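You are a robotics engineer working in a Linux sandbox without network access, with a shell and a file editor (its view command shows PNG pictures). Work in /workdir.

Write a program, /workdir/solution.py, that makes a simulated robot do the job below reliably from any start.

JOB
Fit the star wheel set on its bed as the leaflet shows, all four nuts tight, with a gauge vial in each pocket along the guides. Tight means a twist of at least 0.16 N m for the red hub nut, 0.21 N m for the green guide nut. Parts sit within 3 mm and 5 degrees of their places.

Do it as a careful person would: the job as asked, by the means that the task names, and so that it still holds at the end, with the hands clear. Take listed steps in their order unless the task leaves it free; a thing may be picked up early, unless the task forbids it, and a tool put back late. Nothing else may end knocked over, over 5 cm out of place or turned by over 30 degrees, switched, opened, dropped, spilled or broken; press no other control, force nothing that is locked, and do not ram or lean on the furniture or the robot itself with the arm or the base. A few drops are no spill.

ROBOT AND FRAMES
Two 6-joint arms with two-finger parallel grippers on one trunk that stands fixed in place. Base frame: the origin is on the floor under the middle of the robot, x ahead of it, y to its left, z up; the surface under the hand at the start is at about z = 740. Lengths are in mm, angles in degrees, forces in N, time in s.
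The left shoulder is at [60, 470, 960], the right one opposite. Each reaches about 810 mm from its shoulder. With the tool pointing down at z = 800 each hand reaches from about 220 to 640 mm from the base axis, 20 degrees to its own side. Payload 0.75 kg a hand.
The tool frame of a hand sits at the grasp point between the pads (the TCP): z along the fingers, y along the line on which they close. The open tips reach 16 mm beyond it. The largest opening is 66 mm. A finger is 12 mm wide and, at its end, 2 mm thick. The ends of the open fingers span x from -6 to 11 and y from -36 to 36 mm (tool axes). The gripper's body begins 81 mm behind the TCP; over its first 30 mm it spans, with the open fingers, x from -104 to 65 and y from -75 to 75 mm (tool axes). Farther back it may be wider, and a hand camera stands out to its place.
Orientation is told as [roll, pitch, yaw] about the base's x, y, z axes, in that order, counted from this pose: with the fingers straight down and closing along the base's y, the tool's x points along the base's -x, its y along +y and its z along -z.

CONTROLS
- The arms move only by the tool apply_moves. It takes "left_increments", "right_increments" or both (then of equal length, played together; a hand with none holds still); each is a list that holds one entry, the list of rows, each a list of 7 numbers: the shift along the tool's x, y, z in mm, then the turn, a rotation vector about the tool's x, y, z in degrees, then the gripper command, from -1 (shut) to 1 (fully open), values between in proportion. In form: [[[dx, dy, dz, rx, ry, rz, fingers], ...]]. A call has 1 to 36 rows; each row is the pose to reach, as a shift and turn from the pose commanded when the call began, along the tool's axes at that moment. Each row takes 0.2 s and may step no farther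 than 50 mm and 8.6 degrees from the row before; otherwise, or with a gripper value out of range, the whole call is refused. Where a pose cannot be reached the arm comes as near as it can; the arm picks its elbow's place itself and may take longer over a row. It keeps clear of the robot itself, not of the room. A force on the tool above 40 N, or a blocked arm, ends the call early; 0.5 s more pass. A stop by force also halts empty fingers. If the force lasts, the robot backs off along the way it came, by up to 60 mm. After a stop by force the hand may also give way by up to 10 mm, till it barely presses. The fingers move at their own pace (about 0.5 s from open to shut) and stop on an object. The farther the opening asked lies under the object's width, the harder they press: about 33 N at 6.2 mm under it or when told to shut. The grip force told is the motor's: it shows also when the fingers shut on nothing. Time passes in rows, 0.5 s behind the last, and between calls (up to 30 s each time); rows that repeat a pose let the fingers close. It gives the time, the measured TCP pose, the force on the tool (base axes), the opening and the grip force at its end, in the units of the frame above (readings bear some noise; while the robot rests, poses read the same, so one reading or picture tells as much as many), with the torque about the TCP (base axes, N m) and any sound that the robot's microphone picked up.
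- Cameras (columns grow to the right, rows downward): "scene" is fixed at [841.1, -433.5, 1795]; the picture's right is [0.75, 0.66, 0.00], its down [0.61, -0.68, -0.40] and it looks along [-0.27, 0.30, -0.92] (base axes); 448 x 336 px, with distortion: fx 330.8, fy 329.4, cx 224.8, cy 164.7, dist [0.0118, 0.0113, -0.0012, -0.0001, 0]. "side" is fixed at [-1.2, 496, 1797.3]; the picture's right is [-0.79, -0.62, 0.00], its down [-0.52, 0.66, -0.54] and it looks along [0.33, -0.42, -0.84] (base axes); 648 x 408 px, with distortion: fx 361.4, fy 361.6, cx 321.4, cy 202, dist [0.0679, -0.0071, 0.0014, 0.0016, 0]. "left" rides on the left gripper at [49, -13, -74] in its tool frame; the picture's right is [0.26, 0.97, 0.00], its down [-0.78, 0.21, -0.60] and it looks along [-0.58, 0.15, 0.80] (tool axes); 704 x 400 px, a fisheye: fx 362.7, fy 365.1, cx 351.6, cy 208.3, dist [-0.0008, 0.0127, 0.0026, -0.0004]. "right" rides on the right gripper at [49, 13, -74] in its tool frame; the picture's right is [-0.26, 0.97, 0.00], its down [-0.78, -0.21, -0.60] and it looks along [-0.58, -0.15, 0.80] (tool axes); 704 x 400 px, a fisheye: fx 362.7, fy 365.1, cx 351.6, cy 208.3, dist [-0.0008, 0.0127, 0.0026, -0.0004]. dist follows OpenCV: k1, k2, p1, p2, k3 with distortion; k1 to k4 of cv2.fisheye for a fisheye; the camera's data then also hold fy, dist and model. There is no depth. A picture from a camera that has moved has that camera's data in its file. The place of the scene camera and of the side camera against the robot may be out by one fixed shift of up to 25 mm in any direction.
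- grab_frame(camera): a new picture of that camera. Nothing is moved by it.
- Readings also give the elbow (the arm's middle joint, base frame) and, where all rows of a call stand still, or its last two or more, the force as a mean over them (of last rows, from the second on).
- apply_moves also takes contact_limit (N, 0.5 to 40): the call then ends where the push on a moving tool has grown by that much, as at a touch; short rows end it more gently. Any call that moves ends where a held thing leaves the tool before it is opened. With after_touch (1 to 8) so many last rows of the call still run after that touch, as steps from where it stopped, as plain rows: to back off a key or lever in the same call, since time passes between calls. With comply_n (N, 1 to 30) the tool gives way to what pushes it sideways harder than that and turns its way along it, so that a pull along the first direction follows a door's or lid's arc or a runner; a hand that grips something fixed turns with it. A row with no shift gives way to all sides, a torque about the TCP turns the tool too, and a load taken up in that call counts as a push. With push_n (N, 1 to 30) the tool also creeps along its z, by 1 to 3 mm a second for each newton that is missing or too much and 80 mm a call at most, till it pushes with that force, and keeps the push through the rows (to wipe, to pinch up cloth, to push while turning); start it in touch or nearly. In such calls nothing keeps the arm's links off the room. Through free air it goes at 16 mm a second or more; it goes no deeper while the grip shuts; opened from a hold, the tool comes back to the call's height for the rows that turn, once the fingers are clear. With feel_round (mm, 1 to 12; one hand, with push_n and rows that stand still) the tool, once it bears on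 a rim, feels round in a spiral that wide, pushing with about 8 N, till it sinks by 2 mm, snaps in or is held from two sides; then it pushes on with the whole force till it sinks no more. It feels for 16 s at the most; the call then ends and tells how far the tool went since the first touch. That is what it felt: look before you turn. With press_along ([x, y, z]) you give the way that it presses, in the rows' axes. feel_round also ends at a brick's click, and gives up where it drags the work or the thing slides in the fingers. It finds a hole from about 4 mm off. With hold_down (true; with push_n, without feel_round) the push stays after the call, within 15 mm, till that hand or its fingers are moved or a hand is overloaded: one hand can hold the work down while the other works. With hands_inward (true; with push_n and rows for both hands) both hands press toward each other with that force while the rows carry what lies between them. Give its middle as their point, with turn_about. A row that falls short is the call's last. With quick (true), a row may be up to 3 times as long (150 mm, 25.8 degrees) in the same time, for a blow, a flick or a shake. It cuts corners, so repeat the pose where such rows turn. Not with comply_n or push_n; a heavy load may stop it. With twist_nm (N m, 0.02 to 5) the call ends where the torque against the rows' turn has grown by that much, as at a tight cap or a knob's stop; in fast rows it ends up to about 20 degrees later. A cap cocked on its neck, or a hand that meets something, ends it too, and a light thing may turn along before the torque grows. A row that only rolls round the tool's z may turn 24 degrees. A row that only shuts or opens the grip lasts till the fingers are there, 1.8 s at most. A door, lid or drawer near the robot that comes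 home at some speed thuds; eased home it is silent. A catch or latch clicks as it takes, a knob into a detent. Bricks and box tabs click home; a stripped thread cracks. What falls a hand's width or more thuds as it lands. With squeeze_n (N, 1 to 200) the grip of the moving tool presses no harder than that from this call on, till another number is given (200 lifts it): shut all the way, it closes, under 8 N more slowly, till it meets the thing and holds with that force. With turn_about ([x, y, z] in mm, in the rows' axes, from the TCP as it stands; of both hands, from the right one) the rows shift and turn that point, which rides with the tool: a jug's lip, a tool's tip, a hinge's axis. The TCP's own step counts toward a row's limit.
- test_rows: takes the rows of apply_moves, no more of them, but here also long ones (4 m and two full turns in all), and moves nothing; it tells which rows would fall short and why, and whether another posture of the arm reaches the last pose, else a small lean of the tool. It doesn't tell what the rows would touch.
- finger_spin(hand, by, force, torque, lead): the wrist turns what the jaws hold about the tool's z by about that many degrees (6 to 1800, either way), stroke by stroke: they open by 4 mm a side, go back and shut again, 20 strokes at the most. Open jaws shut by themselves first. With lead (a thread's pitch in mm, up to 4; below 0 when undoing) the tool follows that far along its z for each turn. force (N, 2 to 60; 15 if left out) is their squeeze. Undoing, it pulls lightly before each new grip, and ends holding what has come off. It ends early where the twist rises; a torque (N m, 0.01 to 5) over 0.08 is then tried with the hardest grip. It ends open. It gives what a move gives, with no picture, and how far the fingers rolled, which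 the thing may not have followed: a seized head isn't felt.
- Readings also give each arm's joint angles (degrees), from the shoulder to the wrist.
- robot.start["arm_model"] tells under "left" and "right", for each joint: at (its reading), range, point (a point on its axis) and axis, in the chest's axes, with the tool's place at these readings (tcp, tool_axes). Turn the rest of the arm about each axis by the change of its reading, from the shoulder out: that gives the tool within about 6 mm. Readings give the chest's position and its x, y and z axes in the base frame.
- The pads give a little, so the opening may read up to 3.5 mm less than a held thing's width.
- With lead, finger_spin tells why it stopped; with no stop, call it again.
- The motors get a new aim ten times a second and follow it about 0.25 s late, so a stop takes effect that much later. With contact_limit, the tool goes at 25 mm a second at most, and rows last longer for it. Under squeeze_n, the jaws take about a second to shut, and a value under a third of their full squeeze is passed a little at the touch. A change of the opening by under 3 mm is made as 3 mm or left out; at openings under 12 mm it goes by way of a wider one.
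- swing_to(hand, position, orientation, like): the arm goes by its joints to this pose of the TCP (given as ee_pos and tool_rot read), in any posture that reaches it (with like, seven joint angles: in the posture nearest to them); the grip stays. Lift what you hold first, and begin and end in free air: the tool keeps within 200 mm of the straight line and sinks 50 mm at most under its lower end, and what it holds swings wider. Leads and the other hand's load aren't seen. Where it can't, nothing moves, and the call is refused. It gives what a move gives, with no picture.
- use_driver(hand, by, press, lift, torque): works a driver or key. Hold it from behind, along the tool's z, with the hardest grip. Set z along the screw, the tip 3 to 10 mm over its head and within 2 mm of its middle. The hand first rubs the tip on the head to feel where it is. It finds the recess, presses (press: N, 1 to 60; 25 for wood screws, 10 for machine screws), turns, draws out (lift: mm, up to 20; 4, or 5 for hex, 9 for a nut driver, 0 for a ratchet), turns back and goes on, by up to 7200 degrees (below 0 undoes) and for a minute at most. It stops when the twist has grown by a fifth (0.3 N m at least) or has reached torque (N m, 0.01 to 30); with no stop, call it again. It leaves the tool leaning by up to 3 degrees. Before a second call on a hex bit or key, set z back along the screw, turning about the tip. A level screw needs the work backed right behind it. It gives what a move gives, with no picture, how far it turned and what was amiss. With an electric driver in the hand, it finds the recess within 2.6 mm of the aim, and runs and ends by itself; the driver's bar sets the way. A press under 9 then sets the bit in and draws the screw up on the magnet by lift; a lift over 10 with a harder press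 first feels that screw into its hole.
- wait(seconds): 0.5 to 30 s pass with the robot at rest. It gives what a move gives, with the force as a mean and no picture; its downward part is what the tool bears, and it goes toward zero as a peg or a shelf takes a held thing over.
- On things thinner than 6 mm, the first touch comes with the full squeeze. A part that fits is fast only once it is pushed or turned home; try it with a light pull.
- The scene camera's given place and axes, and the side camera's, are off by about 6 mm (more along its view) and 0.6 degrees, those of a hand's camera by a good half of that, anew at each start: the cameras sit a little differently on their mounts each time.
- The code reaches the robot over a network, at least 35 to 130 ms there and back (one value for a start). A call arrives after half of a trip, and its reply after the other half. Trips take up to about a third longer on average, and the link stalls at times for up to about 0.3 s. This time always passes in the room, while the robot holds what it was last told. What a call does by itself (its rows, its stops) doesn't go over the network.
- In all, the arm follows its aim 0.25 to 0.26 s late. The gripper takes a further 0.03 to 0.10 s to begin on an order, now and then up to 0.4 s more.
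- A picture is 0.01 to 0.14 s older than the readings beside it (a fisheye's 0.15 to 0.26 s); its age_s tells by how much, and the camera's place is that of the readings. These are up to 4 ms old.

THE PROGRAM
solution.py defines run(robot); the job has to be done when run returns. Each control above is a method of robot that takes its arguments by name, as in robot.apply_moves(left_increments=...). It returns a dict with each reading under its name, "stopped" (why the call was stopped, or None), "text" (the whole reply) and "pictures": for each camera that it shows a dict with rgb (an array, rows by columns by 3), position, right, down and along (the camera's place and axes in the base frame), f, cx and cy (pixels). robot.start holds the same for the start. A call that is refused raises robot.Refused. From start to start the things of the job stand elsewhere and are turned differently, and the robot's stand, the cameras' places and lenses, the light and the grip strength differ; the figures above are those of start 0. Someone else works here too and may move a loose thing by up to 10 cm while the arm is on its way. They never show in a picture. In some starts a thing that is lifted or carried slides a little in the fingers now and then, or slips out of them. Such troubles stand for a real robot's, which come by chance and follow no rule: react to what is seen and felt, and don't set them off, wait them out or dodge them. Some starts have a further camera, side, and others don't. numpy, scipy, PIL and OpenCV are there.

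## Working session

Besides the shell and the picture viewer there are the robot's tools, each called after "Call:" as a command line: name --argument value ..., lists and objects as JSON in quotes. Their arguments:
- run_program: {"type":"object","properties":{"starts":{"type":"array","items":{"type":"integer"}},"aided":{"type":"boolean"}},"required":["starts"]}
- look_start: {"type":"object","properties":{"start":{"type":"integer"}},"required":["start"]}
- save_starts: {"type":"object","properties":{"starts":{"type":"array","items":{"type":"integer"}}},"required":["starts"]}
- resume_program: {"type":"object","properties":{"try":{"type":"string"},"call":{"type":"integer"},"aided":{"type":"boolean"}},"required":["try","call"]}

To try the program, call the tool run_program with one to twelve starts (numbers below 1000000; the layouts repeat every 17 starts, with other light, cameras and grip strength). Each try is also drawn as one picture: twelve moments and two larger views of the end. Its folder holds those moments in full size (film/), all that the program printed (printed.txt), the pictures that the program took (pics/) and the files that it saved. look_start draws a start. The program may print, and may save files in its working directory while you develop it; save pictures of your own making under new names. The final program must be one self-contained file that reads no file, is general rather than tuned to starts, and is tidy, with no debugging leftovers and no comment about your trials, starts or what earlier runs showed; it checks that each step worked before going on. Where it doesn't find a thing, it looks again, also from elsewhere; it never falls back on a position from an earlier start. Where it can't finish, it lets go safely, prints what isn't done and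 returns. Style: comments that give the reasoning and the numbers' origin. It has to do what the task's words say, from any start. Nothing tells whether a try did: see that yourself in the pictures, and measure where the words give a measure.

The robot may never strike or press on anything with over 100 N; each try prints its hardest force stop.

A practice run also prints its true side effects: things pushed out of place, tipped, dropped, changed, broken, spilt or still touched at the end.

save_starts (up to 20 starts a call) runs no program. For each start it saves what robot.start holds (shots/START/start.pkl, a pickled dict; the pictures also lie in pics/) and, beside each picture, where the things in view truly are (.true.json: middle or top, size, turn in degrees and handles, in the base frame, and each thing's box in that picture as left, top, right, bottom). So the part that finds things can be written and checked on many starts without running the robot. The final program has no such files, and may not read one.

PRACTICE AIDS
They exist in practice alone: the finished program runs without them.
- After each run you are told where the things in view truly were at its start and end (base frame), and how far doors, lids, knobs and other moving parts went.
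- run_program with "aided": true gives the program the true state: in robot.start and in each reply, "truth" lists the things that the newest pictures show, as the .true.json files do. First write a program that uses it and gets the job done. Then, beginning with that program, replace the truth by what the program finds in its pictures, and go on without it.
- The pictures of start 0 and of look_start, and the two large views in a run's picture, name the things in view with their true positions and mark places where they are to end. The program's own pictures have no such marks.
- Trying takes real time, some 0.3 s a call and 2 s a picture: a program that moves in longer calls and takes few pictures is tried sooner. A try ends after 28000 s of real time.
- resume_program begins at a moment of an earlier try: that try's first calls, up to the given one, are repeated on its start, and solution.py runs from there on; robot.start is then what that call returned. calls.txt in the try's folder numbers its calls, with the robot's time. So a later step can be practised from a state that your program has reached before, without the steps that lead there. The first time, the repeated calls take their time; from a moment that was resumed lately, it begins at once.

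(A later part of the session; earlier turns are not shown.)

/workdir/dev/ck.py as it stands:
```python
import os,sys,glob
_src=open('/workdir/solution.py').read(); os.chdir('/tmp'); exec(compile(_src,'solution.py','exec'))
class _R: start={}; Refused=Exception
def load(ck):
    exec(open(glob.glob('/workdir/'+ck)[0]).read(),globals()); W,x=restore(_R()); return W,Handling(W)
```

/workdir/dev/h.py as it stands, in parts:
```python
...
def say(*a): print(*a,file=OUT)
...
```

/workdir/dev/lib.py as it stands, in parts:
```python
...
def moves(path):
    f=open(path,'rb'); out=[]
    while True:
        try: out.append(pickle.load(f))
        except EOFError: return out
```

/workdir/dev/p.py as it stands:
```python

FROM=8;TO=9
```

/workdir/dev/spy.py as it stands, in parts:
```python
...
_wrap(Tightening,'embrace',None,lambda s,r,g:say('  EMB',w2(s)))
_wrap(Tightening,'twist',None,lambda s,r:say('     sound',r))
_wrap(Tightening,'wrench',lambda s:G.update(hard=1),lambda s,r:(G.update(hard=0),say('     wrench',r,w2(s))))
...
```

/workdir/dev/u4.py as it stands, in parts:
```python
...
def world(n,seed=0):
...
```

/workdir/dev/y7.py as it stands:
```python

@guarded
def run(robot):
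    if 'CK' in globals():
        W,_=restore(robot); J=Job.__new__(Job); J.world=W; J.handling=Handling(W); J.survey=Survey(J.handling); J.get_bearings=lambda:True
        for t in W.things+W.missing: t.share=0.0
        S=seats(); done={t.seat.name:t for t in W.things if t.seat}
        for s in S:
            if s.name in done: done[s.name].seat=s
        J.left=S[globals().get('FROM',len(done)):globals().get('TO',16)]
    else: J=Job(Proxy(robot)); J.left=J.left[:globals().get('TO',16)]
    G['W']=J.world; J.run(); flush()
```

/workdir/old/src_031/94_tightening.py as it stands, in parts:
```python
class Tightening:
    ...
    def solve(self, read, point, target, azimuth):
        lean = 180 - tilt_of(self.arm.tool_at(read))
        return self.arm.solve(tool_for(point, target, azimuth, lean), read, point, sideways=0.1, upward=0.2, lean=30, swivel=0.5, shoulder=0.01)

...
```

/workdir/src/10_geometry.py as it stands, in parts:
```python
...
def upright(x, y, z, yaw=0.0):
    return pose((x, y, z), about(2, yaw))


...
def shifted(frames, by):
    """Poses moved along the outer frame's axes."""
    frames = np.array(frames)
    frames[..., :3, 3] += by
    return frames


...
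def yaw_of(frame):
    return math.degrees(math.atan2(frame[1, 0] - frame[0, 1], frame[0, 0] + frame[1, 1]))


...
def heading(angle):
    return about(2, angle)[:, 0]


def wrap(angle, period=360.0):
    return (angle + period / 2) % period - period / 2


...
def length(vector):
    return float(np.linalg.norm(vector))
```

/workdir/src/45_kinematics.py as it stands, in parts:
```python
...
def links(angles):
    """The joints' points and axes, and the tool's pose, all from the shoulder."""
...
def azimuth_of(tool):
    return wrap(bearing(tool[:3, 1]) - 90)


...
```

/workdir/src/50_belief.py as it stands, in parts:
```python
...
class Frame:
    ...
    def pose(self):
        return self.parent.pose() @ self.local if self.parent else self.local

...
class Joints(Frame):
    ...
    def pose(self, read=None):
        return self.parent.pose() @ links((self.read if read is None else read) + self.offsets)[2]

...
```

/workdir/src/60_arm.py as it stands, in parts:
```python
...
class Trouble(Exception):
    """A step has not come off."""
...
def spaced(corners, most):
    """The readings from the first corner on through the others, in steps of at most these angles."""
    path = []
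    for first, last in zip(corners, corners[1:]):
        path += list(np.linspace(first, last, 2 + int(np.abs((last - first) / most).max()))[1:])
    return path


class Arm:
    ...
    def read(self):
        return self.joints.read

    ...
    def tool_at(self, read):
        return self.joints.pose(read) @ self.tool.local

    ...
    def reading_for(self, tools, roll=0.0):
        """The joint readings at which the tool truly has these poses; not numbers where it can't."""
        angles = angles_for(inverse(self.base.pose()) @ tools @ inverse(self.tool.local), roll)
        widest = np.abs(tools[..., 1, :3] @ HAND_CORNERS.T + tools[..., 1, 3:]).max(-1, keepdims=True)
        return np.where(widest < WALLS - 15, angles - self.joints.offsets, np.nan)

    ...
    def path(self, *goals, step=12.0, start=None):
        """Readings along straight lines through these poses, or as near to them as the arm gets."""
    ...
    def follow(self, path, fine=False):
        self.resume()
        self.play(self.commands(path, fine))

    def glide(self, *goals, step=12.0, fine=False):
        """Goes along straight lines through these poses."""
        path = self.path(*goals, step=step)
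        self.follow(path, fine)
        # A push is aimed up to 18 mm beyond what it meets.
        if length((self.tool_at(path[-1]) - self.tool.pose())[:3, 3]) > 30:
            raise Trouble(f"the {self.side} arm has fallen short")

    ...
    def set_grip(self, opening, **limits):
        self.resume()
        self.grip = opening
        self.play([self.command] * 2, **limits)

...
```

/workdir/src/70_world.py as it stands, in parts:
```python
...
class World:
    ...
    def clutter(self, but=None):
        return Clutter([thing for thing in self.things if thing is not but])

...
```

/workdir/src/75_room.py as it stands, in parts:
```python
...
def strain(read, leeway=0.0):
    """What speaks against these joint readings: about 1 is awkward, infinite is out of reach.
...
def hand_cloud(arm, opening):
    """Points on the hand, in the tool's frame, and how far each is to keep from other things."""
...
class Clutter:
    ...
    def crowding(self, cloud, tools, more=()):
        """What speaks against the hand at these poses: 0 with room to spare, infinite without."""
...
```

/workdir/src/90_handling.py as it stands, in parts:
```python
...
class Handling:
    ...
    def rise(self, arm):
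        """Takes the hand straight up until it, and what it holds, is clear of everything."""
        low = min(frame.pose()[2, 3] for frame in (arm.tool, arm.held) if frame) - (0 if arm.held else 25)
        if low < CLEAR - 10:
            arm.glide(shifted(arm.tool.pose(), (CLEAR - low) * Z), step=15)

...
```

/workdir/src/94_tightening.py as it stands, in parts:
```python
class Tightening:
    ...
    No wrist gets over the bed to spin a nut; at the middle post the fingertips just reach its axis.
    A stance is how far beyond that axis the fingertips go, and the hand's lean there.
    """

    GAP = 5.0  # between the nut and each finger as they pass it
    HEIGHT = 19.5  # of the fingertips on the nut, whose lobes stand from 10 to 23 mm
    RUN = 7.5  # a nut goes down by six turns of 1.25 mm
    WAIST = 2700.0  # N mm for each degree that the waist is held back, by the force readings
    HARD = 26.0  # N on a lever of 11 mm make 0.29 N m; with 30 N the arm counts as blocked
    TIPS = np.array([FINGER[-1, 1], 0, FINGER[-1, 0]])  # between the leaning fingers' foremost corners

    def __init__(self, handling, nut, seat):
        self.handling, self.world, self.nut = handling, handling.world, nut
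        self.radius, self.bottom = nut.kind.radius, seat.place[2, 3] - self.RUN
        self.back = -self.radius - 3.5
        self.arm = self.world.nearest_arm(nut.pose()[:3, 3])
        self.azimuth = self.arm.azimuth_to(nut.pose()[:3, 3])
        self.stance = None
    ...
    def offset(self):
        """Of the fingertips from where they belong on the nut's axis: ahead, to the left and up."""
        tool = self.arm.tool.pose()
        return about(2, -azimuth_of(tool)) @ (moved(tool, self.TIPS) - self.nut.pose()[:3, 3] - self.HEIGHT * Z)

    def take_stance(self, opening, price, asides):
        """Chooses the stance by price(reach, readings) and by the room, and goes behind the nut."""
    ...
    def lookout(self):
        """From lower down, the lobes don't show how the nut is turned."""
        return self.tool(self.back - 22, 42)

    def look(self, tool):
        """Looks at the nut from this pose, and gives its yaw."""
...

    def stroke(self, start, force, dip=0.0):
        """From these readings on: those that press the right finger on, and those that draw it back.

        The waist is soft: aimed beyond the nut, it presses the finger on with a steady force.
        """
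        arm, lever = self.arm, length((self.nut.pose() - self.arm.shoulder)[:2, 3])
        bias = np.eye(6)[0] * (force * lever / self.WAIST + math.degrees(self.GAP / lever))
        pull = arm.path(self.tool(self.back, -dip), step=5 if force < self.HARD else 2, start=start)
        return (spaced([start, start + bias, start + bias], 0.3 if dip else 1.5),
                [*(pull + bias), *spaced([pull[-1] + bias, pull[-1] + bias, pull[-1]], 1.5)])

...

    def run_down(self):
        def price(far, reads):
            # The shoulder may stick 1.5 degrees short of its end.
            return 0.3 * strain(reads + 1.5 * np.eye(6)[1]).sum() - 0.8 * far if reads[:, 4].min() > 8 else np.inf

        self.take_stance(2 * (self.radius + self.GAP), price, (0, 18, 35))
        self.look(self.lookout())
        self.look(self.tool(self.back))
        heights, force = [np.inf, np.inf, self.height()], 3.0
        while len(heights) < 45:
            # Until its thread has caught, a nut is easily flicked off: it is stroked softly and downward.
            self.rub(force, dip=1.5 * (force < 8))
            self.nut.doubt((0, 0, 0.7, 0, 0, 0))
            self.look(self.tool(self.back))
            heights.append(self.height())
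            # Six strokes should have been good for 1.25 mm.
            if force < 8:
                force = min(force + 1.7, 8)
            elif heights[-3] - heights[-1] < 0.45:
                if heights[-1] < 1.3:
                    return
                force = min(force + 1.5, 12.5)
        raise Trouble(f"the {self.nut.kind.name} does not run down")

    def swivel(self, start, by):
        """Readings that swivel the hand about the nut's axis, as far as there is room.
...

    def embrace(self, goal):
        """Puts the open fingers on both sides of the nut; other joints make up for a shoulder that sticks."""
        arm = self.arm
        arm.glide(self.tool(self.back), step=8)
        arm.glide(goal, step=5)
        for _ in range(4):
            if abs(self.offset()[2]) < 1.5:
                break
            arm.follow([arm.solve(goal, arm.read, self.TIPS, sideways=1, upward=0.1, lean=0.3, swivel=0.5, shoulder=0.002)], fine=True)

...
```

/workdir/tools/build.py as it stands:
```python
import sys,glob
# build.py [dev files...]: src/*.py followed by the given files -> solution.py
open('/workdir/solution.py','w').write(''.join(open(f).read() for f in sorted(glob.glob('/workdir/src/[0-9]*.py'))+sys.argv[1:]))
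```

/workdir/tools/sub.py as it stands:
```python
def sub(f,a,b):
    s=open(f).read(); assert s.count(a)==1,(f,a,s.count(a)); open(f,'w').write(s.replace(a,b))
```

```bash
cd /workdir && cat > /tmp/wl.py <<'E'
exec(open('/workdir/dev/ck.py').read())
import pickle
for fn in sys.argv[1:]:
  f=open('/workdir/runs/'+fn+'/moves.pkl','rb'); R=[]
  while True:
    try: n,side,before,read,cmd,held,F,T,w,_=pickle.load(f)
    except EOFError: break
    lag=cmd-read
    if abs(lag[0])>0.6:
        p,ax,tool=links(read); r=tool[:3,3]
        tq=[(np.cross(r-p[k],F)/1000+T)@ax[k] for k in range(6)]
        print(n,'lag',np.round(lag,2),'tq',np.round(tq,2),'F',F,'T',T,w)
E
python tools/build.py dev/h.py; python /tmp/wl.py 047_start103 044_start106 045_start2| head -60; grep -n "arm_model" -r start0/*.* | head -3; python - <<'E'
import pickle,glob
f=sorted(glob.glob('/workdir/shots/*/start.pkl'))[0]; d=pickle.load(open(f,'rb')); print(d.keys()); print(d['arm_model']['left'])
E
```

```text
580 lag [ 1.12 -3.67 -1.14  0.27 -0.39 -0.72] tq [-2.44  3.76  3.19 -0.11  1.46  0.1 ] F [-8.6  1.9 -3.5] T [-0.05 -0.05 -0.2 ] 40.3
585 lag [ 2.03 -0.39 -0.45  0.73 -0.09 -0.63] tq [-5.53 -2.43 -1.71 -0.39 -0.59  0.05] F [-1.7 -7.3  2.9] T [ 0.    0.12 -0.2 ] 40.8
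590 lag [ 1.98 -0.39 -0.23  0.8  -0.34 -0.71] tq [-5.37 -1.75 -0.42 -0.37  0.17  0.05] F [-8.1 -3.   3.4] T [ 0.02  0.1  -0.16] 40.8
595 lag [ 2.12 -0.52 -0.14 -0.08  0.04  0.16] tq [-5.76 -2.13 -1.32 -0.44 -0.42  0.01] F [-3.5 -6.5  2.8] T [-0.06  0.11 -0.2 ] 41.0
600 lag [ 1.93 -0.46 -0.05  0.6  -0.29 -0.52] tq [-6.28 -3.51 -1.96 -0.49 -0.6   0.02] F [-5.5 -6.   4.9] T [-0.11  0.06 -0.23] 41.0
605 lag [ 1.98 -0.37 -0.48  0.66 -0.03 -0.52] tq [-5.3  -2.03 -0.61 -0.43  0.03 -0.01] F [-8.1 -2.9  3.7] T [-0.09  0.08 -0.16] 40.8
610 lag [ 2.02 -0.27 -0.47  0.69 -0.12 -0.63] tq [-4.73 -2.76 -1.74 -0.32 -0.55  0.06] F [-2.4 -5.6  3.6] T [ 0.    0.11 -0.2 ] 40.8
615 lag [ 2.03 -0.61  0.11  0.05 -0.4  -0.06] tq [-5.72 -1.85 -0.89 -0.4  -0.14  0.04] F [-5.2 -5.4  2.9] T [ 0.02  0.14 -0.17] 40.8
620 lag [ 2.02 -2.15  0.14  0.15 -0.46 -0.  ] tq [-5.83 -1.62 -0.63 -0.4  -0.13  0.05] F [-7.1 -4.3  2.6] T [-0.15 -0.11 -0.2 ] 40.8
625 lag [ 1.98 -1.91 -0.53  0.75 -0.04 -0.66] tq [-5.75 -0.98 -0.41 -0.38 -0.09  0.06] F [-5.7 -5.1  1.5] T [-0.12 -0.09 -0.19] 40.8
630 lag [ 2.01 -1.89 -0.73  0.37  0.01 -0.38] tq [-5.01  1.52  1.18 -0.3   0.55  0.07] F [-5.5 -4.1 -1.6] T [-0.04 -0.02 -0.17] 40.8
635 lag [ 1.9  -1.78 -0.81 -0.2   0.08  0.51] tq [-5.61 -2.31 -0.81 -0.41 -0.15  0.02] F [-8.6 -3.   3.9] T [-0.2  -0.09 -0.22] 40.8
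640 lag [ 1.9  -1.86 -0.49 -0.45 -0.09  0.61] tq [-5.34 -1.42 -0.18 -0.39  0.11  0.03] F [-9.1 -2.2  2.9] T [-0.2  -0.07 -0.25] 41.0
660 lag [ 7.53 -0.61 -0.66 -0.09 -0.11  0.17] tq [-13.99  -0.99   0.12  -0.95   0.41   0.08] F [-15.8 -11.1   2.6] T [-0.11  0.03 -0.34] 42.2
661 lag [-0.7  -6.06  1.88  0.54  8.27 -0.05] tq [-0.21  0.25  1.16 -0.    0.81  0.  ] F [-8.2  5.   1.5] T [0.04 0.05 0.  ] 39.8
693 lag [ 1.52 -3.44 -1.12  0.24  0.1  -0.25] tq [-4.33  2.28  1.83 -0.35  0.88  0.06] F [-6.6 -2.5 -2.3] T [-0.03 -0.05 -0.1 ] 40.3
698 lag [ 0.97 -3.45 -0.89  0.77 -0.21 -0.85] tq [ 0.34  2.09  1.41  0.04  0.51 -0.01] F [-1.3  1.3 -2.6] T [-0.06 -0.1   0.02] 39.8
713 lag [ 7.55 -0.78 -0.7   1.48  0.15 -1.01] tq [0.01 0.07 0.82 0.02 0.53 0.  ] F [-6.8  4.4  1.3] T [-0.04 -0.1   0.03] 39.6
740 lag [ 1.93 -3.27 -0.69  0.5  -0.29 -0.3 ] tq [-4.97  2.43  1.29 -0.36  0.43  0.02] F [-2.5 -6.  -3.6] T [-0.12 -0.07 -0.14] 40.8
755 lag [ 7.48 -0.83 -0.49  0.28 -0.4  -0.13] tq [-13.94  -1.14  -0.28  -1.01   0.25   0.11] F [-12.7 -13.1   2.3] T [-0.01  0.12 -0.33] 42.0
756 lag [-0.62 -5.22 -1.09 -0.28  8.91  0.33] tq [-0.36 -0.52  0.78 -0.05  0.76 -0.02] F [-8.6  5.   2.7] T [0.06 0.12 0.02] 39.8
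783 lag [ 1.81 -3.36 -0.66  0.89 -0.71 -1.01] tq [-4.26  2.41  2.29 -0.27  1.13  0.08] F [-9.6 -0.2 -1.8] T [-0.12 -0.07 -0.24] 40.6
802 lag [ 7.46 -1.05  0.43  0.55 -0.23  0.44] tq [-13.24  -3.36  -2.69  -1.1   -1.1   -0.03] F [ -3.5 -18.2   3.2] T [-0.08  0.11 -0.15] 41.8
809 lag [ 7.41 -0.85 -0.57  0.77  0.13 -0.57] tq [-13.11  -1.7   -0.75  -0.98   0.06   0.07] F [-11.  -12.8   2.8] T [-0.08  0.16 -0.39] 42.0
816 lag [ 7.38 -0.82 -0.19  1.12 -0.5  -0.74] tq [-13.95  -0.2    0.16  -1.02   0.33   0.09] F [-12.4 -13.5   0.7] T [-0.08 -0.08 -0.2 ] 41.8
823 lag [ 7.36 -0.88 -0.33  0.58 -0.21 -0.44] tq [-12.67  -1.43  -0.11  -0.94   0.41   0.09] F [-15.   -9.6   3.3] T [-0.08  0.07 -0.34] 41.8
830 lag [ 7.38 -0.94 -0.05  1.03 -0.65 -0.7 ] tq [-11.6   -1.3    0.15  -0.83   0.56   0.13] F [-16.   -7.3   3.4] T [-0.09 -0.03 -0.33] 41.3
837 lag [ 7.28 -0.78 -0.29  0.78  0.07 -0.1 ] tq [-14.7   -1.92  -0.89  -1.17  -0.13  -0.01] F [-13.1 -14.1   2.9] T [-0.25 -0.07 -0.26] 42.2
844 lag [ 7.38 -0.8  -0.38  0.85 -0.25 -0.88] tq [-13.01  -1.41  -0.47  -0.97   0.22   0.1 ] F [-11.8 -12.1   2.6] T [-0.06  0.14 -0.4 ] 41.8
851 lag [ 7.39 -0.95 -0.09  0.96 -0.63 -0.69] tq [-12.    -0.87   0.04  -0.87   0.43   0.12] F [-12.9 -10.    2.2] T [-0.02  0.04 -0.28] 41.3
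858 lag [ 7.43 -0.77 -0.34 -0.16 -0.38  0.44] tq [-14.6   -0.63   0.35  -1.15   0.49   0.03] F [-16.7 -11.6   2.1] T [-0.2  -0.04 -0.29] 42.0
865 lag [ 7.41 -0.91 -0.47  0.68  0.07 -0.42] tq [-14.32  -1.39   0.    -1.06   0.42   0.09] F [-17.5 -10.5   3.3] T [-0.21 -0.08 -0.38] 42.2
562 lag [ 1.93 -3.3  -0.04 -0.29  0.19  0.51] tq [-6.37  1.32 -0.34 -0.22 -0.55  0.06] F [  3.4 -12.3  -3.6] T [-0.07 -0.09 -0.15] 41.3
567 lag [ 2.19 -3.14 -0.24  0.27 -0.16 -0.18] tq [-6.49  1.63 -0.24 -0.25 -0.39  0.04] F [  4.5 -13.3  -4. ] T [ 0.05  0.11 -0.11] 41.1
572 lag [ 2.13 -3.3  -0.24  1.52 -0.19 -1.66] tq [-5.3   3.18  1.9  -0.11  0.6   0.13] F [-3.9 -5.5 -4.3] T [-0.01 -0.1  -0.19] 41.1
582 lag [ 1.73 -3.39 -0.03 -0.75  0.15  0.62] tq [-4.57  1.15 -0.02 -0.21 -0.33  0.06] F [ 1.4 -8.1 -2.7] T [-0.06 -0.09 -0.11] 40.7
592 lag [ 2.17 -0.47 -1.11  1.44 -0.15 -1.43] tq [-4.91  0.14  1.7  -0.13  0.82  0.09] F [-15.6   3.2   2.4] T [-0.04 -0.05 -0.2 ] 41.1
597 lag [ 1.08 -3.26 -0.45 -0.15  0.34  0.33] tq [-2.01  2.21  0.62 -0.12 -0.06  0.05] F [ 3.2 -5.1 -4.1] T [-0.09 -0.06 -0.16] 40.3
602 lag [ 2.11 -0.56 -0.91  0.77 -0.61 -0.72] tq [-5.9  -0.29  1.63 -0.23  0.85  0.04] F [-17.4   2.9   3.4] T [-0.05  0.08 -0.25] 41.6
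612 lag [ 1.14 -3.19 -0.15 -0.39  0.06  0.46] tq [-2.64  0.91 -0.19 -0.17 -0.38  0.03] F [ 2.9 -6.  -2.4] T [-0.08 -0.06 -0.1 ] 40.3
617 lag [ 1.95 -3.38 -0.07  0.26  0.23 -0.21] tq [-4.84  1.51 -0.04 -0.23 -0.37  0.05] F [ 2.9 -9.5 -3.6] T [-0.09 -0.07 -0.15] 41.0
622 lag [ 1.91 -3.24 -0.29 -0.8   0.2   0.61] tq [-4.75  1.75  0.57 -0.22 -0.01  0.07] F [-0.1 -7.2 -3.1] T [-0.06  0.01 -0.22] 41.0
627 lag [ 2.2  -1.15  0.16  0.7  -0.88 -0.86] tq [-5.85 -0.29  0.75 -0.21  0.47  0.05] F [-10.6  -1.8   2.1] T [ 0.09  0.19 -0.16] 41.1
724 lag [ 1.05 -0.52 -0.65  0.04  0.06  0.48] tq [-2.53  0.07  1.22 -0.49  0.74 -0.06] F [-7.2  0.   0.9] T [-0.12 -0.04  0.01] 40.6
729 lag [ 1.45 -0.55 -0.8   0.18 -0.1   0.46] tq [-3.6  -0.6   0.06 -0.67  0.22 -0.07] F [-4.4 -3.7  1.5] T [0.01 0.2  0.02] 41.0
873 lag [ 1.06 -2.85 -0.5   0.56  0.62 -0.14] tq [-2.44  0.19 -1.72 -0.51 -1.64 -0.01] F [10.6  3.5 -2.4] T [ 0.04 -0.11 -0.01] 40.7
878 lag [ 1.41 -0.73 -0.5   0.49  0.09  0.06] tq [-4.24 -2.26 -1.91 -0.85 -0.85 -0.02] F [ 6.8 -2.5  2.7] T [-0.12  0.05 -0.02] 40.8
1028 lag [ 0.69 -3.02 -0.32  0.18  0.34  0.1 ] tq [-1.2   0.13 -1.71 -0.22 -1.57 -0.  ] F [ 7.4 -8.  -2.1] T [-0.07 -0.06 -0.01] 52.9
1033 lag [ 1.27 -0.74 -0.24  0.21 -0.4   0.52] tq [-3.32  0.45  1.77 -0.7   1.35 -0.07] F [-11.3   3.    0.9] T [-0.17 -0.03 -0.01] 53.6
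1040 lag [ 1.55 -3.18  0.49  0.49 -0.08  0.04] tq [-4.08  0.02 -1.75 -0.75 -1.66  0.  ] F [  4.7 -11.1  -2. ] T [-0.13 -0.12 -0.03] 53.6
1045 lag [ 1.88 -2.69 -0.69  0.77  0.41 -0.02] tq [-5.21  0.27 -1.41 -0.92 -1.39  0.03] F [  2.7 -11.6  -2.1] T [-0.07 -0.08 -0.04] 53.8
1050 lag [ 1.9  -3.1  -0.23  0.68  0.59  0.12] tq [-4.67  0.52 -1.81 -0.87 -1.83 -0.03] F [  5.8 -13.1  -3.1] T [-0.13 -0.08 -0.01] 53.8
1055 lag [ 1.14 -2.79 -0.62  0.54  0.1  -0.42] tq [-2.97  0.62  0.05 -0.6  -0.23  0.04] F [-1.3 -4.3 -1.3] T [-0.11 -0.01 -0.11] 53.2
1060 lag [ 1.69 -3.18  0.2   0.64  0.11 -0.14] tq [-3.89 -0.64 -1.73 -0.8  -1.36 -0.02] F [ 2.6 -9.1 -0.6] T [-0.18 -0.04 -0.06] 53.6
1065 lag [ 1.07 -3.06 -0.12  0.78  0.49 -0.41] tq [-2.36 -0.83 -2.15 -0.46 -1.62  0.02] F [ 5.3 -8.3 -0.6] T [-0.14 -0.07 -0.08] 53.2
1070 lag [ 1.84 -3.02 -0.13  0.77  0.32 -0.13] tq [-5.23 -0.02 -1.56 -1.01 -1.42  0.01] F [  2.5 -11.4  -1.7] T [-0.16 -0.02 -0.1 ] 53.8
1075 lag [ 1.8  -2.88 -0.35  0.69  0.26  0.05] tq [-4.56  0.52 -1.35 -0.86 -1.41 -0.01] F [  3.5 -11.1  -2.6] T [-0.11 -0.07 -0.02] 53.6
1080 lag [ 1.83 -2.96 -0.19  0.7   0.3   0.15] tq [-4.4  -0.24 -1.57 -0.91 -1.36 -0.06] F [  2.5 -10.   -1.3] T [-0.2  -0.04 -0.03] 53.7
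1085 lag [ 0.92 -3.09  0.06  0.75 -0.05 -0.53] tq [-2.64  0.26 -1.03 -0.45 -1.02  0.06] F [ 2.9 -7.  -1.7] T [-0.05 -0.09 -0.06] 53.0
1090 lag [ 1.11 -3.01 -0.02  0.14 -0.01 -0.17] tq [-2.21 -0.35 -1.19 -0.35 -0.96  0.1 ] F [ 2.4 -5.7 -0.6] T [-0.07 -0.08 -0.13] 53.0
dict_keys(['stopped', 'text', 't', 'left_ee_pos', 'left_tool_rot', 'left_wrist_force', 'left_torque', 'left_width', 'left_gripper_force', 'left_joint angles', 'left_elbow', 'right_ee_pos', 'right_tool_rot', 'right_wrist_force', 'right_torque', 'right_width', 'right_gripper_force', 'right_joint angles', 'right_elbow', 'chest position', 'chest axes', 'pictures', 'arm_model'])
{'at': [52.93, 22.0, 0.0, 67.05, 0.05, 91.74, 52.79], 'range': [[-175.0, 175.0], [-104.0, 70.0], [0.0, 0.0], [2.0, 178.0], [-175.0, 175.0], [-105.0, 126.0], [-175.0, 175.0]], 'point': [[60.0, 470.0, -48.1], [60.0, 470.0, 0.0], [60.0, 470.0, 0.0], [161.0, 336.3, 255.9], [281.5, 176.7, 259.2], [341.8, 96.9, 260.8], [340.9, 98.0, 156.1]], 'axis': [[0.0, 0.0, -1.0], [0.7979, 0.6028, 0.0], [0.0, 0.0, 0.0], [0.7979, 0.6028, 0.0], [-0.6027, 0.7978, -0.0166], [0.7979, 0.6027, -0.0009], [0.009, -0.0104, 0.9999]], 'slides': [False, False, False, False, False, False, False], 'tcp': [340.1, 99.0, 61.1], 'tool_axes': [[-1.0, 0.0016, 0.0083], [0.0017, 0.9999, 0.0104], [-0.0082, 0.0104, -0.9999]]}Exception ignored on flushing sys.stdout:
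BrokenPipeError: [Errno 32] Broken pipe
grep: start0/*.*: No such file or directory
```

```bash
cd /workdir && PYTHONPATH=tools python - <<'E'
from sub import sub
f='src/94_tightening.py'
s=open(f).read()
a=s.index('    def stroke(self'); b=s.index('    def run_down')
s=s[:a]+'''    def stroke(self, start, pull, force, pace):
        """From these readings on: those that press the right finger on, and those that draw it back.

        The waist is soft: aimed beyond the nut, it presses the finger on with a steady force.
        """
        lever = length((self.nut.pose() - self.arm.shoulder)[:2, 3])
        bias = np.eye(6)[0] * (force * lever / self.WAIST + math.degrees(self.GAP / lever))
        return (spaced([start, start + bias, start + bias], pace),
                [*(pull + bias), *spaced([pull[-1] + bias, pull[-1] + bias, pull[-1]], 1.5)])

    def rub(self, force, dip):
        """Three strokes; each turns the nut by one of its six faces."""
        out = self.arm.path(self.tool(self.stance[0], dip), step=7)
        pull = self.arm.path(self.tool(self.back, -dip), step=5, start=out[-1])
        self.arm.follow(sum(self.stroke(out[-1], pull, force, 0.3 if dip else 1.5), out) * 3)

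'''+s[b:]
a=s.index('    def embrace(self'); 
s=s[:a]+'''    def spare_shoulder(self, goal, seed, sideways):
        """The readings that bring the fingertips to their goal by the other joints."""
        return self.arm.solve(goal, seed, self.TIPS, sideways, upward=0.1, lean=0.3 / sideways ** 2, swivel=0.5, shoulder=0.002)

    def embrace(self, goal):
        """Puts the open fingers on both sides of the nut, even if the shoulder sticks."""
        arm = self.arm
        arm.glide(self.tool(self.back), step=8)
        arm.glide(goal, step=5)
        for _ in range(4):
            if abs(self.offset()[2]) < 1.5:
                break
            arm.follow([self.spare_shoulder(goal, arm.read, 1)], fine=True)

    def turn_of(self, tool):
        return wrap(azimuth_of(tool) - self.azimuth)

    def twist(self, start, flat):
        """Grips the nut from these readings and swivels the hand; tells whether with full strength."""
        arm, opening, sound = self.arm, self.arm.grip, False
        self.embrace(arm.tool_at(start))
        ahead, _, up = self.offset()
        # Fingertips that are far short of the axis are squeezed off the nut.
        if ahead > -5.5 and abs(up) < 3:
            # A deep grip does not need the full squeeze.
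            arm.set_grip(0, squeeze_n=200 if ahead < 4 else 320 / self.radius)
            first = self.turn_of(arm.tool.pose())
            if arm.opening > self.nut.kind.width - 1.2:
                arm.follow(self.swivel(arm.read, -26))
            last = self.turn_of(arm.tool.pose())
            # The hand has to turn by some degrees before the pads' give is taken up.
            sound = arm.opening > self.nut.kind.width - 1.2 and last < min(first, flat) - 5.5 and first > flat - 21
            self.nut.local = self.nut.local @ upright(0, 0, 0, (last - first) / 2)
            arm.set_grip(opening)
        arm.glide(self.tool(self.back), step=6)
        return sound

    def wrench(self):
        """One slow, hard, level stroke; tells whether the finger bore on the nut's side."""
        arm = self.arm
        self.embrace(self.tool(self.stance[0], -2))
        pull = [arm.read]
        for out in np.arange(min(self.offset()[0], 2), self.back, -2)[1:]:
            pull.append(self.spare_shoulder(self.tool(out, -2), pull[-1], 0.1))
        # Off the nut, the finger swings on by 4 mm for each newton.
        swing = [shifted(arm.tool_at(pull[-1]), aside * heading(self.azimuth + 90)) for aside in range(0, 100, 12)]
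        if np.isinf(self.world.clutter(self.nut).crowding(hand_cloud(arm, arm.opening), swing)):
            raise Trouble(f"the hand has no room to tighten the {self.nut.kind.name}")
        press, pull = self.stroke(arm.read, pull[1:], self.HARD, 1.5)
        arm.follow(press)
        _, aside, up = self.offset()
        arm.follow(pull)
        return aside < 20 and max(abs(up), abs(self.offset()[2])) < 6

    def tighten(self):
        """Over its last 25 degrees a nut takes up to 0.3 N m, and then it stands fast.

        The pads lie flat on it when they point 30 degrees off a lobe.  Short of that they squeeze
        it backward.  From 5 to 21 degrees past it they give over 0.4 N m, since the nut cannot lag
        without parting them.  Where the hand cannot swivel so, one finger has to do.
        """
        def price(far, reads):
            # The wrist's bend gives the swivel its range.
            return (0.1 * strain(reads).sum() - 0.3 * min(reads[0, 4], 28) - 0.15 * min(far, 8) - 1.2 * min(far, 1)
                    if reads[:, 4].min() > 8 and far <= 9 else np.inf)

        self.take_stance(2 * self.radius + 5, price, (0,))
        mark, withstood = self.look(self.lookout()), 0
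        for _ in range(30):
            straight = self.arm.reading_for(self.tool(self.stance[0]))
            least, most = (self.turn_of(self.arm.tool_at(self.swivel(straight, by)[-1])) for by in (-28, 26))
            flat = (yaw_of(self.nut.pose()) - 30 - self.azimuth - least - 7) % 60 + least + 7
            if flat < most + 28:
                withstood += 3 * self.twist(self.swivel(straight, min(max(flat - 5, least + 16), most))[-1], flat)
            else:
                withstood += self.wrench()
            yaw = self.look(self.lookout())
            # A sighting may be off by 2 degrees.
            if abs(wrap(yaw - mark, 60)) > 3:
                mark, withstood = yaw, 0
            # A stroke that turns it by a whole face does not show, but it has less than six to go.
            if withstood >= 6:
                return
        raise Trouble(f"the {self.nut.kind.name} does not get tight")

    def run(self):
        self.run_down()
        self.tighten()
        self.handling.rise(self.arm)
'''
s=s.replace('''    HARD = 26.0  # N on a lever of 11 mm make 0.29 N m; with 30 N the arm counts as blocked
''','''    HARD = 21.0  # N; the waist gives no more
''')
open(f,'w').write(s)
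sub('dev/spy.py',"lambda s,r:say('     sound',r))","lambda s,r,*a:say('     sound',r))")
E
python tools/build.py dev/h.py runs/044_start103/ck_on8_561.txt dev/p.py dev/spy.py dev/y7.py; grep -E "^(TAKE|THREAD).*green" runs/044_start1*/out.txt | grep -B1 "middle green" | cut -c1-210
```

```text
runs/044_start103/out.txt:TAKE n518 t703 green nut cost 7.5 p2.1 l T0 g54 (330,211) L54 a-48 h0 c0.8 q[33, 133, 81, -49] -> l T8 g54 (706,29) L62 a1 h0 c4.5 q[70, 35, 4, 14]
runs/044_start103/out.txt:THREAD n537 t730 the middle green nut entry 8.5 l T8 g55 (706,29) L63 a2 h0 c4.5 q[70, 37, 9, 12]
runs/044_start105/out.txt:TAKE n467 t659 green nut cost 1.7 p0.5 l T0 g50 (351,235) L50 a-92 h0 c1.1 q[41, 105, -46, 70] -> l T0 g50 (652,25) L50 a0 h0 c0.1 q[64, 42, 4, 26]
runs/044_start105/out.txt:THREAD n484 t680 the middle green nut entry 8.5 l T0 g50 (652,25) L50 a1 h0 c0.1 q[64, 41, 5, 27]
--
runs/044_start106/out.txt:TAKE n500 t694 green nut cost 5.0 p2.3 l T0 g62 (544,226) L62 a-11 h0 c0.1 q[43, 116, 23, -41] -> l T0 g62 (705,28) L62 a-2 h3 c2.6 q[70, 35, -5, 13]
runs/044_start106/out.txt:THREAD n514 t714 the middle green nut entry 8.5 l T4 g60 (704,28) L64 a-1 h0 c3.7 q[70, 37, -7, 10]
--
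runs/044_start107/out.txt:TAKE n480 t633 green nut cost 1.4 p0.5 l T0 g50 (454,146) L50 a-24 h0 c0.8 q[37, 115, 59, -32] -> l T0 g50 (651,32) L50 a-2 h0 c0.0 q[61, 48, -4, 20]
runs/044_start107/out.txt:THREAD n495 t651 the middle green nut entry 8.5 l T0 g50 (651,32) L50 a-2 h0 c0.0 q[61, 47, -4, 21]
--
runs/044_start108/out.txt:TAKE n482 t665 green nut cost 6.7 p2.2 l T0 g58 (430,97) L58 a-44 h0 c0.8 q[45, 103, 81, -47] -> l T4 g58 (705,26) L62 a1 h3 c3.6 q[70, 34, 1, 15]
runs/044_start108/out.txt:THREAD n497 t684 the middle green nut entry 8.5 l T4 g57 (705,25) L61 a1 h0 c3.6 q[71, 33, -2, 16]
--
runs/044_start111/out.txt:TAKE n500 t698 green nut cost 4.1 p0.8 l T0 g62 (396,103) L62 a-92 h0 c1.1 q[63, 63, -57, 87] -> l T0 g62 (700,38) L62 a2 h0 c2.3 q[70, 37, 8, 10]
runs/044_start111/out.txt:THREAD n516 t718 the middle green nut entry 8.5 l T4 g59 (700,38) L63 a-5 h0 c3.6 q[70, 37, -31, 11]
--
runs/044_start112/out.txt:TAKE n535 t739 green nut cost 4.6 p2.3 l T0 g62 (480,116) L62 a-8 h0 c0.1 q[43, 114, 15, -40] -> l T0 g62 (705,33) L62 a-2 h0 c2.3 q[70, 36, -7, 12]
runs/044_start112/out.txt:THREAD n549 t758 the middle green nut entry 8.5 l T4 g58 (706,33) L62 a-0 h0 c3.4 q[70, 36, -1, 13]
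--
runs/044_start114/out.txt:TAKE n526 t704 green nut cost 4.2 p0.8 l T0 g62 (423,323) L62 a-125 h0 c1.1 q[60, 71, -38, 101] -> l T0 g62 (703,37) L62 a1 h0 c2.3 q[70, 35, 3, 12]
runs/044_start114/out.txt:THREAD n541 t725 the middle green nut entry 8.5 l T4 g58 (703,37) L62 a1 h0 c3.5 q[70, 36, 2, 11]
--
runs/044_start115/out.txt:TAKE n453 t596 green nut cost 3.2 p0.8 l T0 g62 (529,514) L62 a-8 h0 c0.0 q[38, 131, 14, -53] -> l T0 g62 (697,31) L62 a2 h0 c2.3 q[70, 36, 10, 10]
runs/044_start115/out.txt:THREAD n467 t617 the middle green nut entry 8.5 l T4 g59 (697,31) L63 a4 h0 c3.6 q[70, 37, 26, 10]
--
runs/044_start116/out.txt:TAKE n535 t715 green nut cost 1.9 p0.5 l T0 g50 (350,347) L50 a-77 h0 c1.4 q[33, 127, -60, 58] -> l T0 g50 (648,24) L50 a1 h0 c0.0 q[62, 45, 3, 23]
runs/044_start116/out.txt:THREAD n554 t738 the middle green nut entry 8.5 l T0 g50 (648,24) L50 a1 h0 c0.0 q[62, 45, 4, 23]
--
runs/044_start117/out.txt:TAKE n604 t843 green nut cost 4.3 p0.7 l T0 g58 (407,151) L58 a9 h0 c0.1 q[36, 131, -19, -46] -> l T4 g58 (703,30) L62 a2 h0 c3.5 q[70, 36, 6, 12]
runs/044_start117/out.txt:THREAD n618 t865 the middle green nut entry 8.5 l T4 g57 (703,30) L61 a1 h0 c3.5 q[71, 34, 3, 14]
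runs/044_start117/out.txt:TAKE n634 t902 green nut cost 4.1 p0.8 l T0 g62 (323,86) L62 a-43 h0 c0.7 q[42, 118, 74, -56] -> l T0 g62 (703,30) L62 a1 h3 c2.7 q[70, 35, 5, 13]
runs/044_start117/out.txt:THREAD n650 t924 the middle green nut entry 8.5 l T4 g58 (703,30) L62 a-1 h0 c4.0 q[71, 33, -8, 13]
--
runs/044_start118/out.txt:TAKE n522 t722 green nut cost 3.4 p0.8 l T0 g62 (486,253) L62 a-6 h0 c0.0 q[39, 130, 11, -52] -> l T0 g62 (702,29) L62 a-2 h3 c2.6 q[70, 35, -6, 12]
runs/044_start118/out.txt:THREAD n537 t744 the middle green nut entry 8.5 l T4 g58 (702,29) L62 a1 h0 c3.8 q[71, 35, 7, 12]
```

Call:
resume_program --try "044_start103" --call 561 --aided true

```text
start 103: the program ran to its end; ended at 1867 s after 638 calls; force stops 0; side effects: none; picture: runs/048_start103/film.png
truly, at the start (base frame, mm): shaft collar middle [330.0, -290.0, 746.0], turned 137.0 degrees; star wheel middle [684.0, -182.0, 751.0], turned -77.0 degrees; curved guide middle [564.0, 340.0, 745.0], turned -103.0 degrees; star wheel middle [659.0, -345.0, 751.0], turned 87.0 degrees; curved guide middle [720.0, 317.0, 745.0], turned -89.0 degrees; post spacer middle [465.0, -166.0, 746.0], turned -22.0 degrees; post spacer middle [396.0, -176.0, 746.0], turned -40.0 degrees; post spacer middle [531.0, -227.0, 746.0], turned -9.0 degrees; gauge vial middle [443.0, 139.0, 771.0], turned -119.0 degrees; gauge vial middle [528.0, -161.0, 771.0], turned -26.0 degrees; gauge vial middle [459.0, -94.0, 771.0], turned 80.0 degrees; gauge vial middle [404.0, -380.0, 771.0], turned -99.0 degrees; red hub nut middle [466.0, 20.0, 753.0], turned 56.0 degrees; green guide nut middle [325.0, 211.0, 753.0], turned -92.0 degrees; green guide nut middle [356.0, -52.0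, 753.0], turned -117.0 degrees; green guide nut middle [372.0, 361.0, 753.0], turned 166.0 degrees
truly, at the end (base frame, mm): star wheel middle [614.0, 30.0, 775.0], turned -90.0 degrees; curved guide middle [656.0, 30.0, 791.0], turned -90.0 degrees; star wheel middle [614.0, 30.0, 797.0], turned -180.0 degrees; curved guide middle [657.0, 29.0, 769.0], turned -90.0 degrees; post spacer middle [614.0, -57.0, 780.0], turned -51.0 degrees; post spacer middle [701.0, 30.0, 780.0], turned -37.0 degrees; post spacer middle [614.0, 117.0, 780.0], turned 55.0 degrees; gauge vial middle [443.0, 139.0, 771.0], turned -119.0 degrees; gauge vial middle [528.0, -161.0, 771.0], turned -26.0 degrees; gauge vial middle [459.0, -94.0, 771.0], turned 80.0 degrees; gauge vial middle [404.0, -380.0, 771.0], turned -99.0 degrees; red hub nut middle [466.0, 20.0, 753.0], turned 56.0 degrees; green guide nut middle [702.0, 30.0, 809.0], turned -60.0 degrees; green guide nut middle [356.0, -52.0, 753.0], turned -117.0 degrees; green guide nut middle [372.0, 361.0, 753.0], turned 166.0 degrees
n945 the green nut does not get tight
```

```bash
cd /workdir && cat runs/048_start103/out.txt | cut -c1-140 | grep -v "^  L0" | tail -80
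```

```text
  EMB [-3.0 0.0 -0.6] a0 ph-25 y-59 w34.6 f-6 q70.3,-2,15
     press [-2.1 6.1 -0.6] a0 ph-25 y-59 w36.2 f-5 q70.6,-4,15 F [-5.0 -14.3 2.2] lag 6.0
     wrench False [-14.3 0.2 11.0] a0 ph-25 y-59 w34.6 f-5 q69.5,-2,31
  L1 n1019 t1587 (796.0, -59.0) h 0.4 ye -1 [-39.7 0.8 43.5] 
  EMB [-4.0 0.1 -2.3] a-0 ph-25 y-59 w34.6 f3 q70.2,-2,15
     press [-3.8 7.2 -4.4] a1 ph-26 y-59 w37.0 f3 q70.5,-1,15 F [3.6 -16.6 4.9] lag 6.1
     wrench False [-16.3 -0.7 7.5] a0 ph-25 y-59 w34.6 f1 q69.2,-2,31
  L1 n1030 t1604 (796.0, -59.0) h 0.4 ye -1 [-40.6 1.2 44.2] 
  EMB [-3.8 -0.7 -1.1] a-0 ph-25 y-59 w34.6 f-8 q70.0,-3,15
     press [-2.5 6.1 -0.5] a1 ph-25 y-59 w36.5 f2 q70.3,-3,14 F [2.5 -15.5 1.8] lag 6.1
     wrench True [-17.4 0.5 5.2] a0 ph-25 y-59 w34.6 f4 q69.0,-2,30
  L1 n1039 t1618 (796.0, -59.0) h 0.4 ye -1 [-40.3 -0.0 44.4] 
  EMB [-3.4 -0.1 -1.3] a-0 ph-25 y-59 w34.6 f-5 q70.2,-3,15
     press [-2.4 6.7 -1.7] a1 ph-25 y-59 w36.7 f-13 q70.6,-3,15 F [-13.0 -16.6 4.6] lag 6.1
     wrench False [-16.6 1.0 6.5] a0 ph-26 y-60 w34.6 f2 q69.3,-2,31
  L1 n1050 t1634 (796.0, -60.0) h 0.4 ye 0 [-40.7 1.0 44.3] 
  EMB [-3.6 -0.4 -1.3] a0 ph-26 y-60 w34.6 f-7 q70.2,-2,15
     press [-2.3 7.1 -1.0] a1 ph-26 y-60 w37.0 f-9 q70.4,-4,14 F [-8.8 -18.0 6.1] lag 6.0
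     wrench False [-16.6 1.2 7.1] a0 ph-26 y-60 w34.6 f9 q69.0,-2,30
  L1 n1061 t1650 (796.0, -60.0) h 0.4 ye 0 [-40.1 0.5 44.4] 
  EMB [-4.5 -0.4 -2.6] a-0 ph-25 y-60 w34.6 f3 q70.1,-3,15
     press [-4.1 7.2 -4.3] a1 ph-26 y-60 w36.5 f-4 q70.4,-2,15 F [-4.0 -15.1 3.6] lag 6.1
     wrench False [-15.7 1.3 8.9] a-0 ph-25 y-60 w34.6 f-3 q68.8,-2,30
  L1 n1072 t1666 (796.0, -60.0) h 0.4 ye 1 [-40.3 -0.2 43.9] 
  EMB [-3.9 -0.6 -1.1] a-0 ph-26 y-60 w34.6 f-8 q70.1,-2,15
     press [-2.8 6.8 -1.3] a1 ph-26 y-60 w36.7 f-6 q70.4,-3,15 F [-5.9 -16.2 4.5] lag 6.1
     wrench False [-16.7 1.4 6.2] a0 ph-26 y-60 w34.6 f2 q69.3,-2,31
  L1 n1082 t1682 (796.0, -60.0) h 0.4 ye 0 [-40.5 0.5 44.5] 
  EMB [-3.7 -0.5 -2.2] a-0 ph-26 y-60 w34.6 f-2 q70.2,-2,15
     press [-3.1 6.5 -2.6] a1 ph-26 y-60 w36.5 f4 q70.5,-2,15 F [4.5 -15.6 1.2] lag 6.1
     wrench True [-17.4 0.7 5.7] a-0 ph-26 y-60 w34.6 f6 q69.0,-2,31
  L1 n1093 t1698 (796.0, -60.0) h 0.5 ye 0 [-40.8 -0.4 44.4] 
  EMB [-3.8 0.4 -0.9] a0 ph-26 y-60 w34.6 f-11 q70.2,-2,16
     press [-3.0 6.7 -1.5] a1 ph-26 y-60 w36.7 f-4 q70.5,-2,15 F [-4.2 -17.0 2.4] lag 6.1
     wrench False [-16.5 1.1 9.7] a-0 ph-25 y-60 w34.6 f-0 q68.9,-3,31
  L1 n1104 t1714 (796.0, -60.0) h 0.5 ye 1 [-39.9 0.7 44.1] 
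  EMB [-3.8 1.6 -1.1] a0 ph-26 y-60 w34.6 f-4 q70.0,-3,15
     press [-3.3 7.1 -1.8] a1 ph-26 y-60 w36.5 f0 q70.3,-2,15 F [0.4 -15.2 2.1] lag 6.2
     wrench False [-16.4 1.7 7.9] a-0 ph-26 y-60 w34.6 f3 q69.1,-2,31
  L1 n1112 t1728 (796.0, -60.0) h 0.5 ye 0 [-40.4 0.6 44.5] 
  EMB [-4.4 -0.9 -0.4] a-0 ph-25 y-60 w34.6 f-6 q69.6,-3,14
     press [-3.2 7.2 -1.5] a0 ph-26 y-60 w37.0 f-9 q70.2,-4,14 F [-8.6 -17.7 4.6] lag 6.0
     wrench True [-17.3 1.7 2.4] a0 ph-26 y-60 w34.6 f-2 q68.6,-2,28
  L1 n1119 t1741 (796.0, -60.0) h 0.5 ye 0 [-40.9 1.0 44.3] 
  EMB [-3.2 0.0 -1.3] a-0 ph-26 y-60 w34.6 f-0 q70.2,-2,14
     press [-3.5 6.6 -3.1] a0 ph-26 y-60 w36.5 f-1 q70.5,-3,15 F [-0.9 -15.2 1.2] lag 6.1
     wrench True [-16.7 1.2 5.5] a0 ph-26 y-60 w34.6 f-1 q69.3,-2,31
  L1 n1128 t1755 (796.0, -60.0) h 0.5 ye 0 [-40.7 0.1 44.5] 
  EMB [-3.6 -0.8 -0.3] a-0 ph-25 y-60 w34.6 f-4 q69.9,-3,14
     press [-3.2 6.8 -1.9] a1 ph-26 y-60 w36.5 f-3 q70.3,-2,15 F [-3.3 -16.4 2.0] lag 6.1
     wrench True [-17.7 1.2 4.5] a-0 ph-25 y-60 w34.6 f-0 q68.9,-2,30
  L1 n1136 t1769 (796.0, -60.0) h 0.5 ye -0 [-40.2 1.3 44.3] 
  EMB [-5.7 -0.2 -5.2] a-0 ph-26 y-60 w34.6 f-11 q69.9,-2,15
     press [-5.2 7.8 -4.9] a1 ph-26 y-60 w36.7 f-11 q70.2,-3,16 F [-11.2 -16.5 1.6] lag 6.0
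     wrench False [-15.2 0.7 12.3] a0 ph-26 y-60 w34.6 f-5 q68.9,-2,31
  L1 n1147 t1785 (796.0, -60.0) h 0.5 ye -0 [-40.7 1.2 44.7] 
  EMB [-3.3 0.5 -0.9] a-0 ph-26 y-60 w34.6 f-6 q70.1,-3,14
     press [-2.2 6.6 -1.1] a1 ph-26 y-60 w37.0 f-5 q70.4,-3,14 F [-4.9 -17.9 2.4] lag 6.2
     wrench False [-16.2 1.8 7.8] a0 ph-26 y-60 w34.6 f-4 q69.0,-2,30
  L1 n1155 t1799 (796.0, -60.0) h 0.5 ye 0 [-40.3 0.7 44.6] 
  EMB [-3.8 1.2 -1.5] a0 ph-26 y-60 w34.6 f-10 q70.1,-1,15
     press [-2.9 6.6 -1.5] a0 ph-26 y-60 w36.5 f0 q70.4,-3,15 F [0.5 -15.5 2.5] lag 6.1
     wrench False [-17.2 1.3 6.2] a0 ph-26 y-60 w34.6 f-2 q69.2,-2,31
  L1 n1163 t1813 (796.0, -60.0) h 0.5 ye 0 [-40.7 -0.3 44.4] 
  EMB [-2.8 -1.8 0.6] a-0 ph-25 y-60 w34.6 f-2 q70.1,-5,14
     press [-2.0 5.9 0.4] a0 ph-26 y-60 w36.5 f3 q70.3,-4,14 F [3.1 -14.3 2.0] lag 6.1
     wrench False [-15.5 0.9 8.2] a-0 ph-26 y-60 w34.6 f-2 q69.1,-3,30
  L1 n1171 t1827 (796.0, -60.0) h 0.5 ye 1 [-40.8 0.2 44.3] 
  EMB [-4.0 1.7 -1.2] a0 ph-26 y-60 w34.6 f-9 q70.1,-2,15
     press [-3.2 6.8 -1.7] a1 ph-26 y-60 w36.7 f-1 q70.4,-3,15 F [-0.5 -18.0 0.3] lag 6.2
     wrench False [-16.6 -0.1 8.2] a0 ph-26 y-60 w34.6 f10 q69.0,-2,31
  L1 n1182 t1843 (796.0, -60.0) h 0.5 ye -0 [-40.6 1.0 44.2] 
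  EMB [-4.4 0.5 -2.5] a0 ph-26 y-60 w34.6 f4 q70.1,-2,15
     press [-4.4 7.6 -5.3] a0 ph-26 y-60 w36.7 f1 q70.4,-3,15 F [1.0 -16.7 3.2] lag 6.0
     wrench True [-15.9 0.9 5.9] a0 ph-26 y-60 w34.6 f-3 q69.1,-2,30
  L1 n1193 t1859 (796.0, -60.0) h 0.5 ye 1 [-40.8 -0.1 43.9] 
  TIGHTENED t1859 green nut short of stop -1
checkpoint s9 1194
   look 1198 bed 0.67 n335 x2 [0.6 -0.6 -0.3 -0.0 0.0 0.1] | wheel 0.57 n134 x2 [0.9 -0.9 -1.6 0.0 0.0 -0.0] | greenN 0.80 n167 x0 | wheel 0
REVIEW []
```

```bash
cd /workdir && cat runs/048_start103/out.txt | grep -E "wrench|sound|shut|  end|TROUB|TIGHT" | cut -c1-100 | head -32
```

```text
TIGHT n563 green nut left stance (-9, 59) [-33.3 67.7 38.9 -2.0 16.1 3.9] (803.0, -31.0)
TIGHT n650 green nut left stance (-3, 60) [-33.3 70.2 36.1 -2.1 15.4 3.9] (796.0, -19.0)
     shut [-1.8 -0.3 0.7] a2 ph13 y-19 w25.2 f-8 q70.4,7,15
     end [-1.8 -1.0 0.5] a-6 ph13 y-27 w25.2 f-9 q70.4,-35,14
     sound True
     shut [-2.9 -0.0 -1.0] a2 ph5 y-27 w24.7 f-8 q70.3,9,15
     end [-3.2 -0.2 -1.3] a-5 ph5 y-34 w24.5 f-4 q70.2,-26,15
     sound True
     wrench False [-17.3 0.5 6.2] a0 ph-3 y-37 w34.6 f3 q69.3,-2,32
     wrench False [-16.1 -0.3 7.5] a0 ph-5 y-39 w34.6 f-1 q69.1,-2,31
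     wrench False [-16.6 0.4 8.1] a-0 ph-6 y-40 w34.6 f-5 q69.0,-2,31
     wrench False [-15.1 -0.6 12.0] a-0 ph-7 y-41 w34.6 f-1 q69.5,-2,32
     wrench False [-13.6 -1.8 15.7] a-0 ph-8 y-42 w34.6 f0 q69.5,-2,32
     wrench False [-16.2 -1.4 7.8] a-0 ph-7 y-42 w34.6 f-4 q69.5,-2,32
     wrench False [-15.1 -0.1 8.4] a0 ph-10 y-44 w34.6 f-4 q69.3,-2,30
     wrench False [-15.8 -0.4 9.3] a0 ph-11 y-45 w34.6 f-2 q68.9,-2,30
     wrench False [-16.2 0.1 6.5] a0 ph-12 y-46 w34.6 f10 q69.2,-2,31
     wrench False [-16.5 -0.3 8.0] a-0 ph-13 y-47 w34.6 f-4 q69.6,-2,32
     wrench False [-16.2 -0.7 6.0] a-0 ph-14 y-48 w34.6 f-1 q69.4,-2,31
     wrench False [-14.0 0.7 11.3] a-0 ph-14 y-49 w34.6 f-5 q69.6,-2,31
     wrench False [-15.0 -0.3 9.6] a0 ph-15 y-49 w34.6 f3 q69.4,-2,31
     wrench False [-15.4 -0.5 9.7] a0 ph-16 y-50 w34.6 f-4 q69.9,-2,33
     wrench False [-15.1 0.6 7.5] a-0 ph-17 y-51 w34.6 f-0 q69.7,-2,31
     wrench False [-15.9 0.1 8.7] a0 ph-18 y-52 w34.6 f-4 q69.6,-2,32
     wrench False [-15.7 0.8 8.5] a0 ph-19 y-53 w34.6 f2 q69.6,-2,32
     wrench False [-16.4 0.7 6.8] a0 ph-20 y-54 w34.6 f1 q69.2,-3,31
     wrench False [-16.8 0.7 6.2] a0 ph-20 y-54 w34.6 f-3 q69.3,-2,31
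     wrench False [-16.8 -0.1 6.7] a-0 ph-21 y-55 w34.6 f-3 q69.5,-2,32
     wrench False [-16.2 1.0 7.6] a0 ph-22 y-56 w34.6 f1 q69.5,-2,32
     wrench False [-16.2 -0.4 10.3] a-0 ph-22 y-56 w34.6 f2 q69.3,-2,32
     wrench False [-15.9 1.8 7.0] a-0 ph-22 y-57 w34.6 f-2 q69.3,-2,31
     wrench False [-15.3 -0.4 7.7] a0 ph-23 y-57 w34.6 f-4 q69.4,-2,31
```

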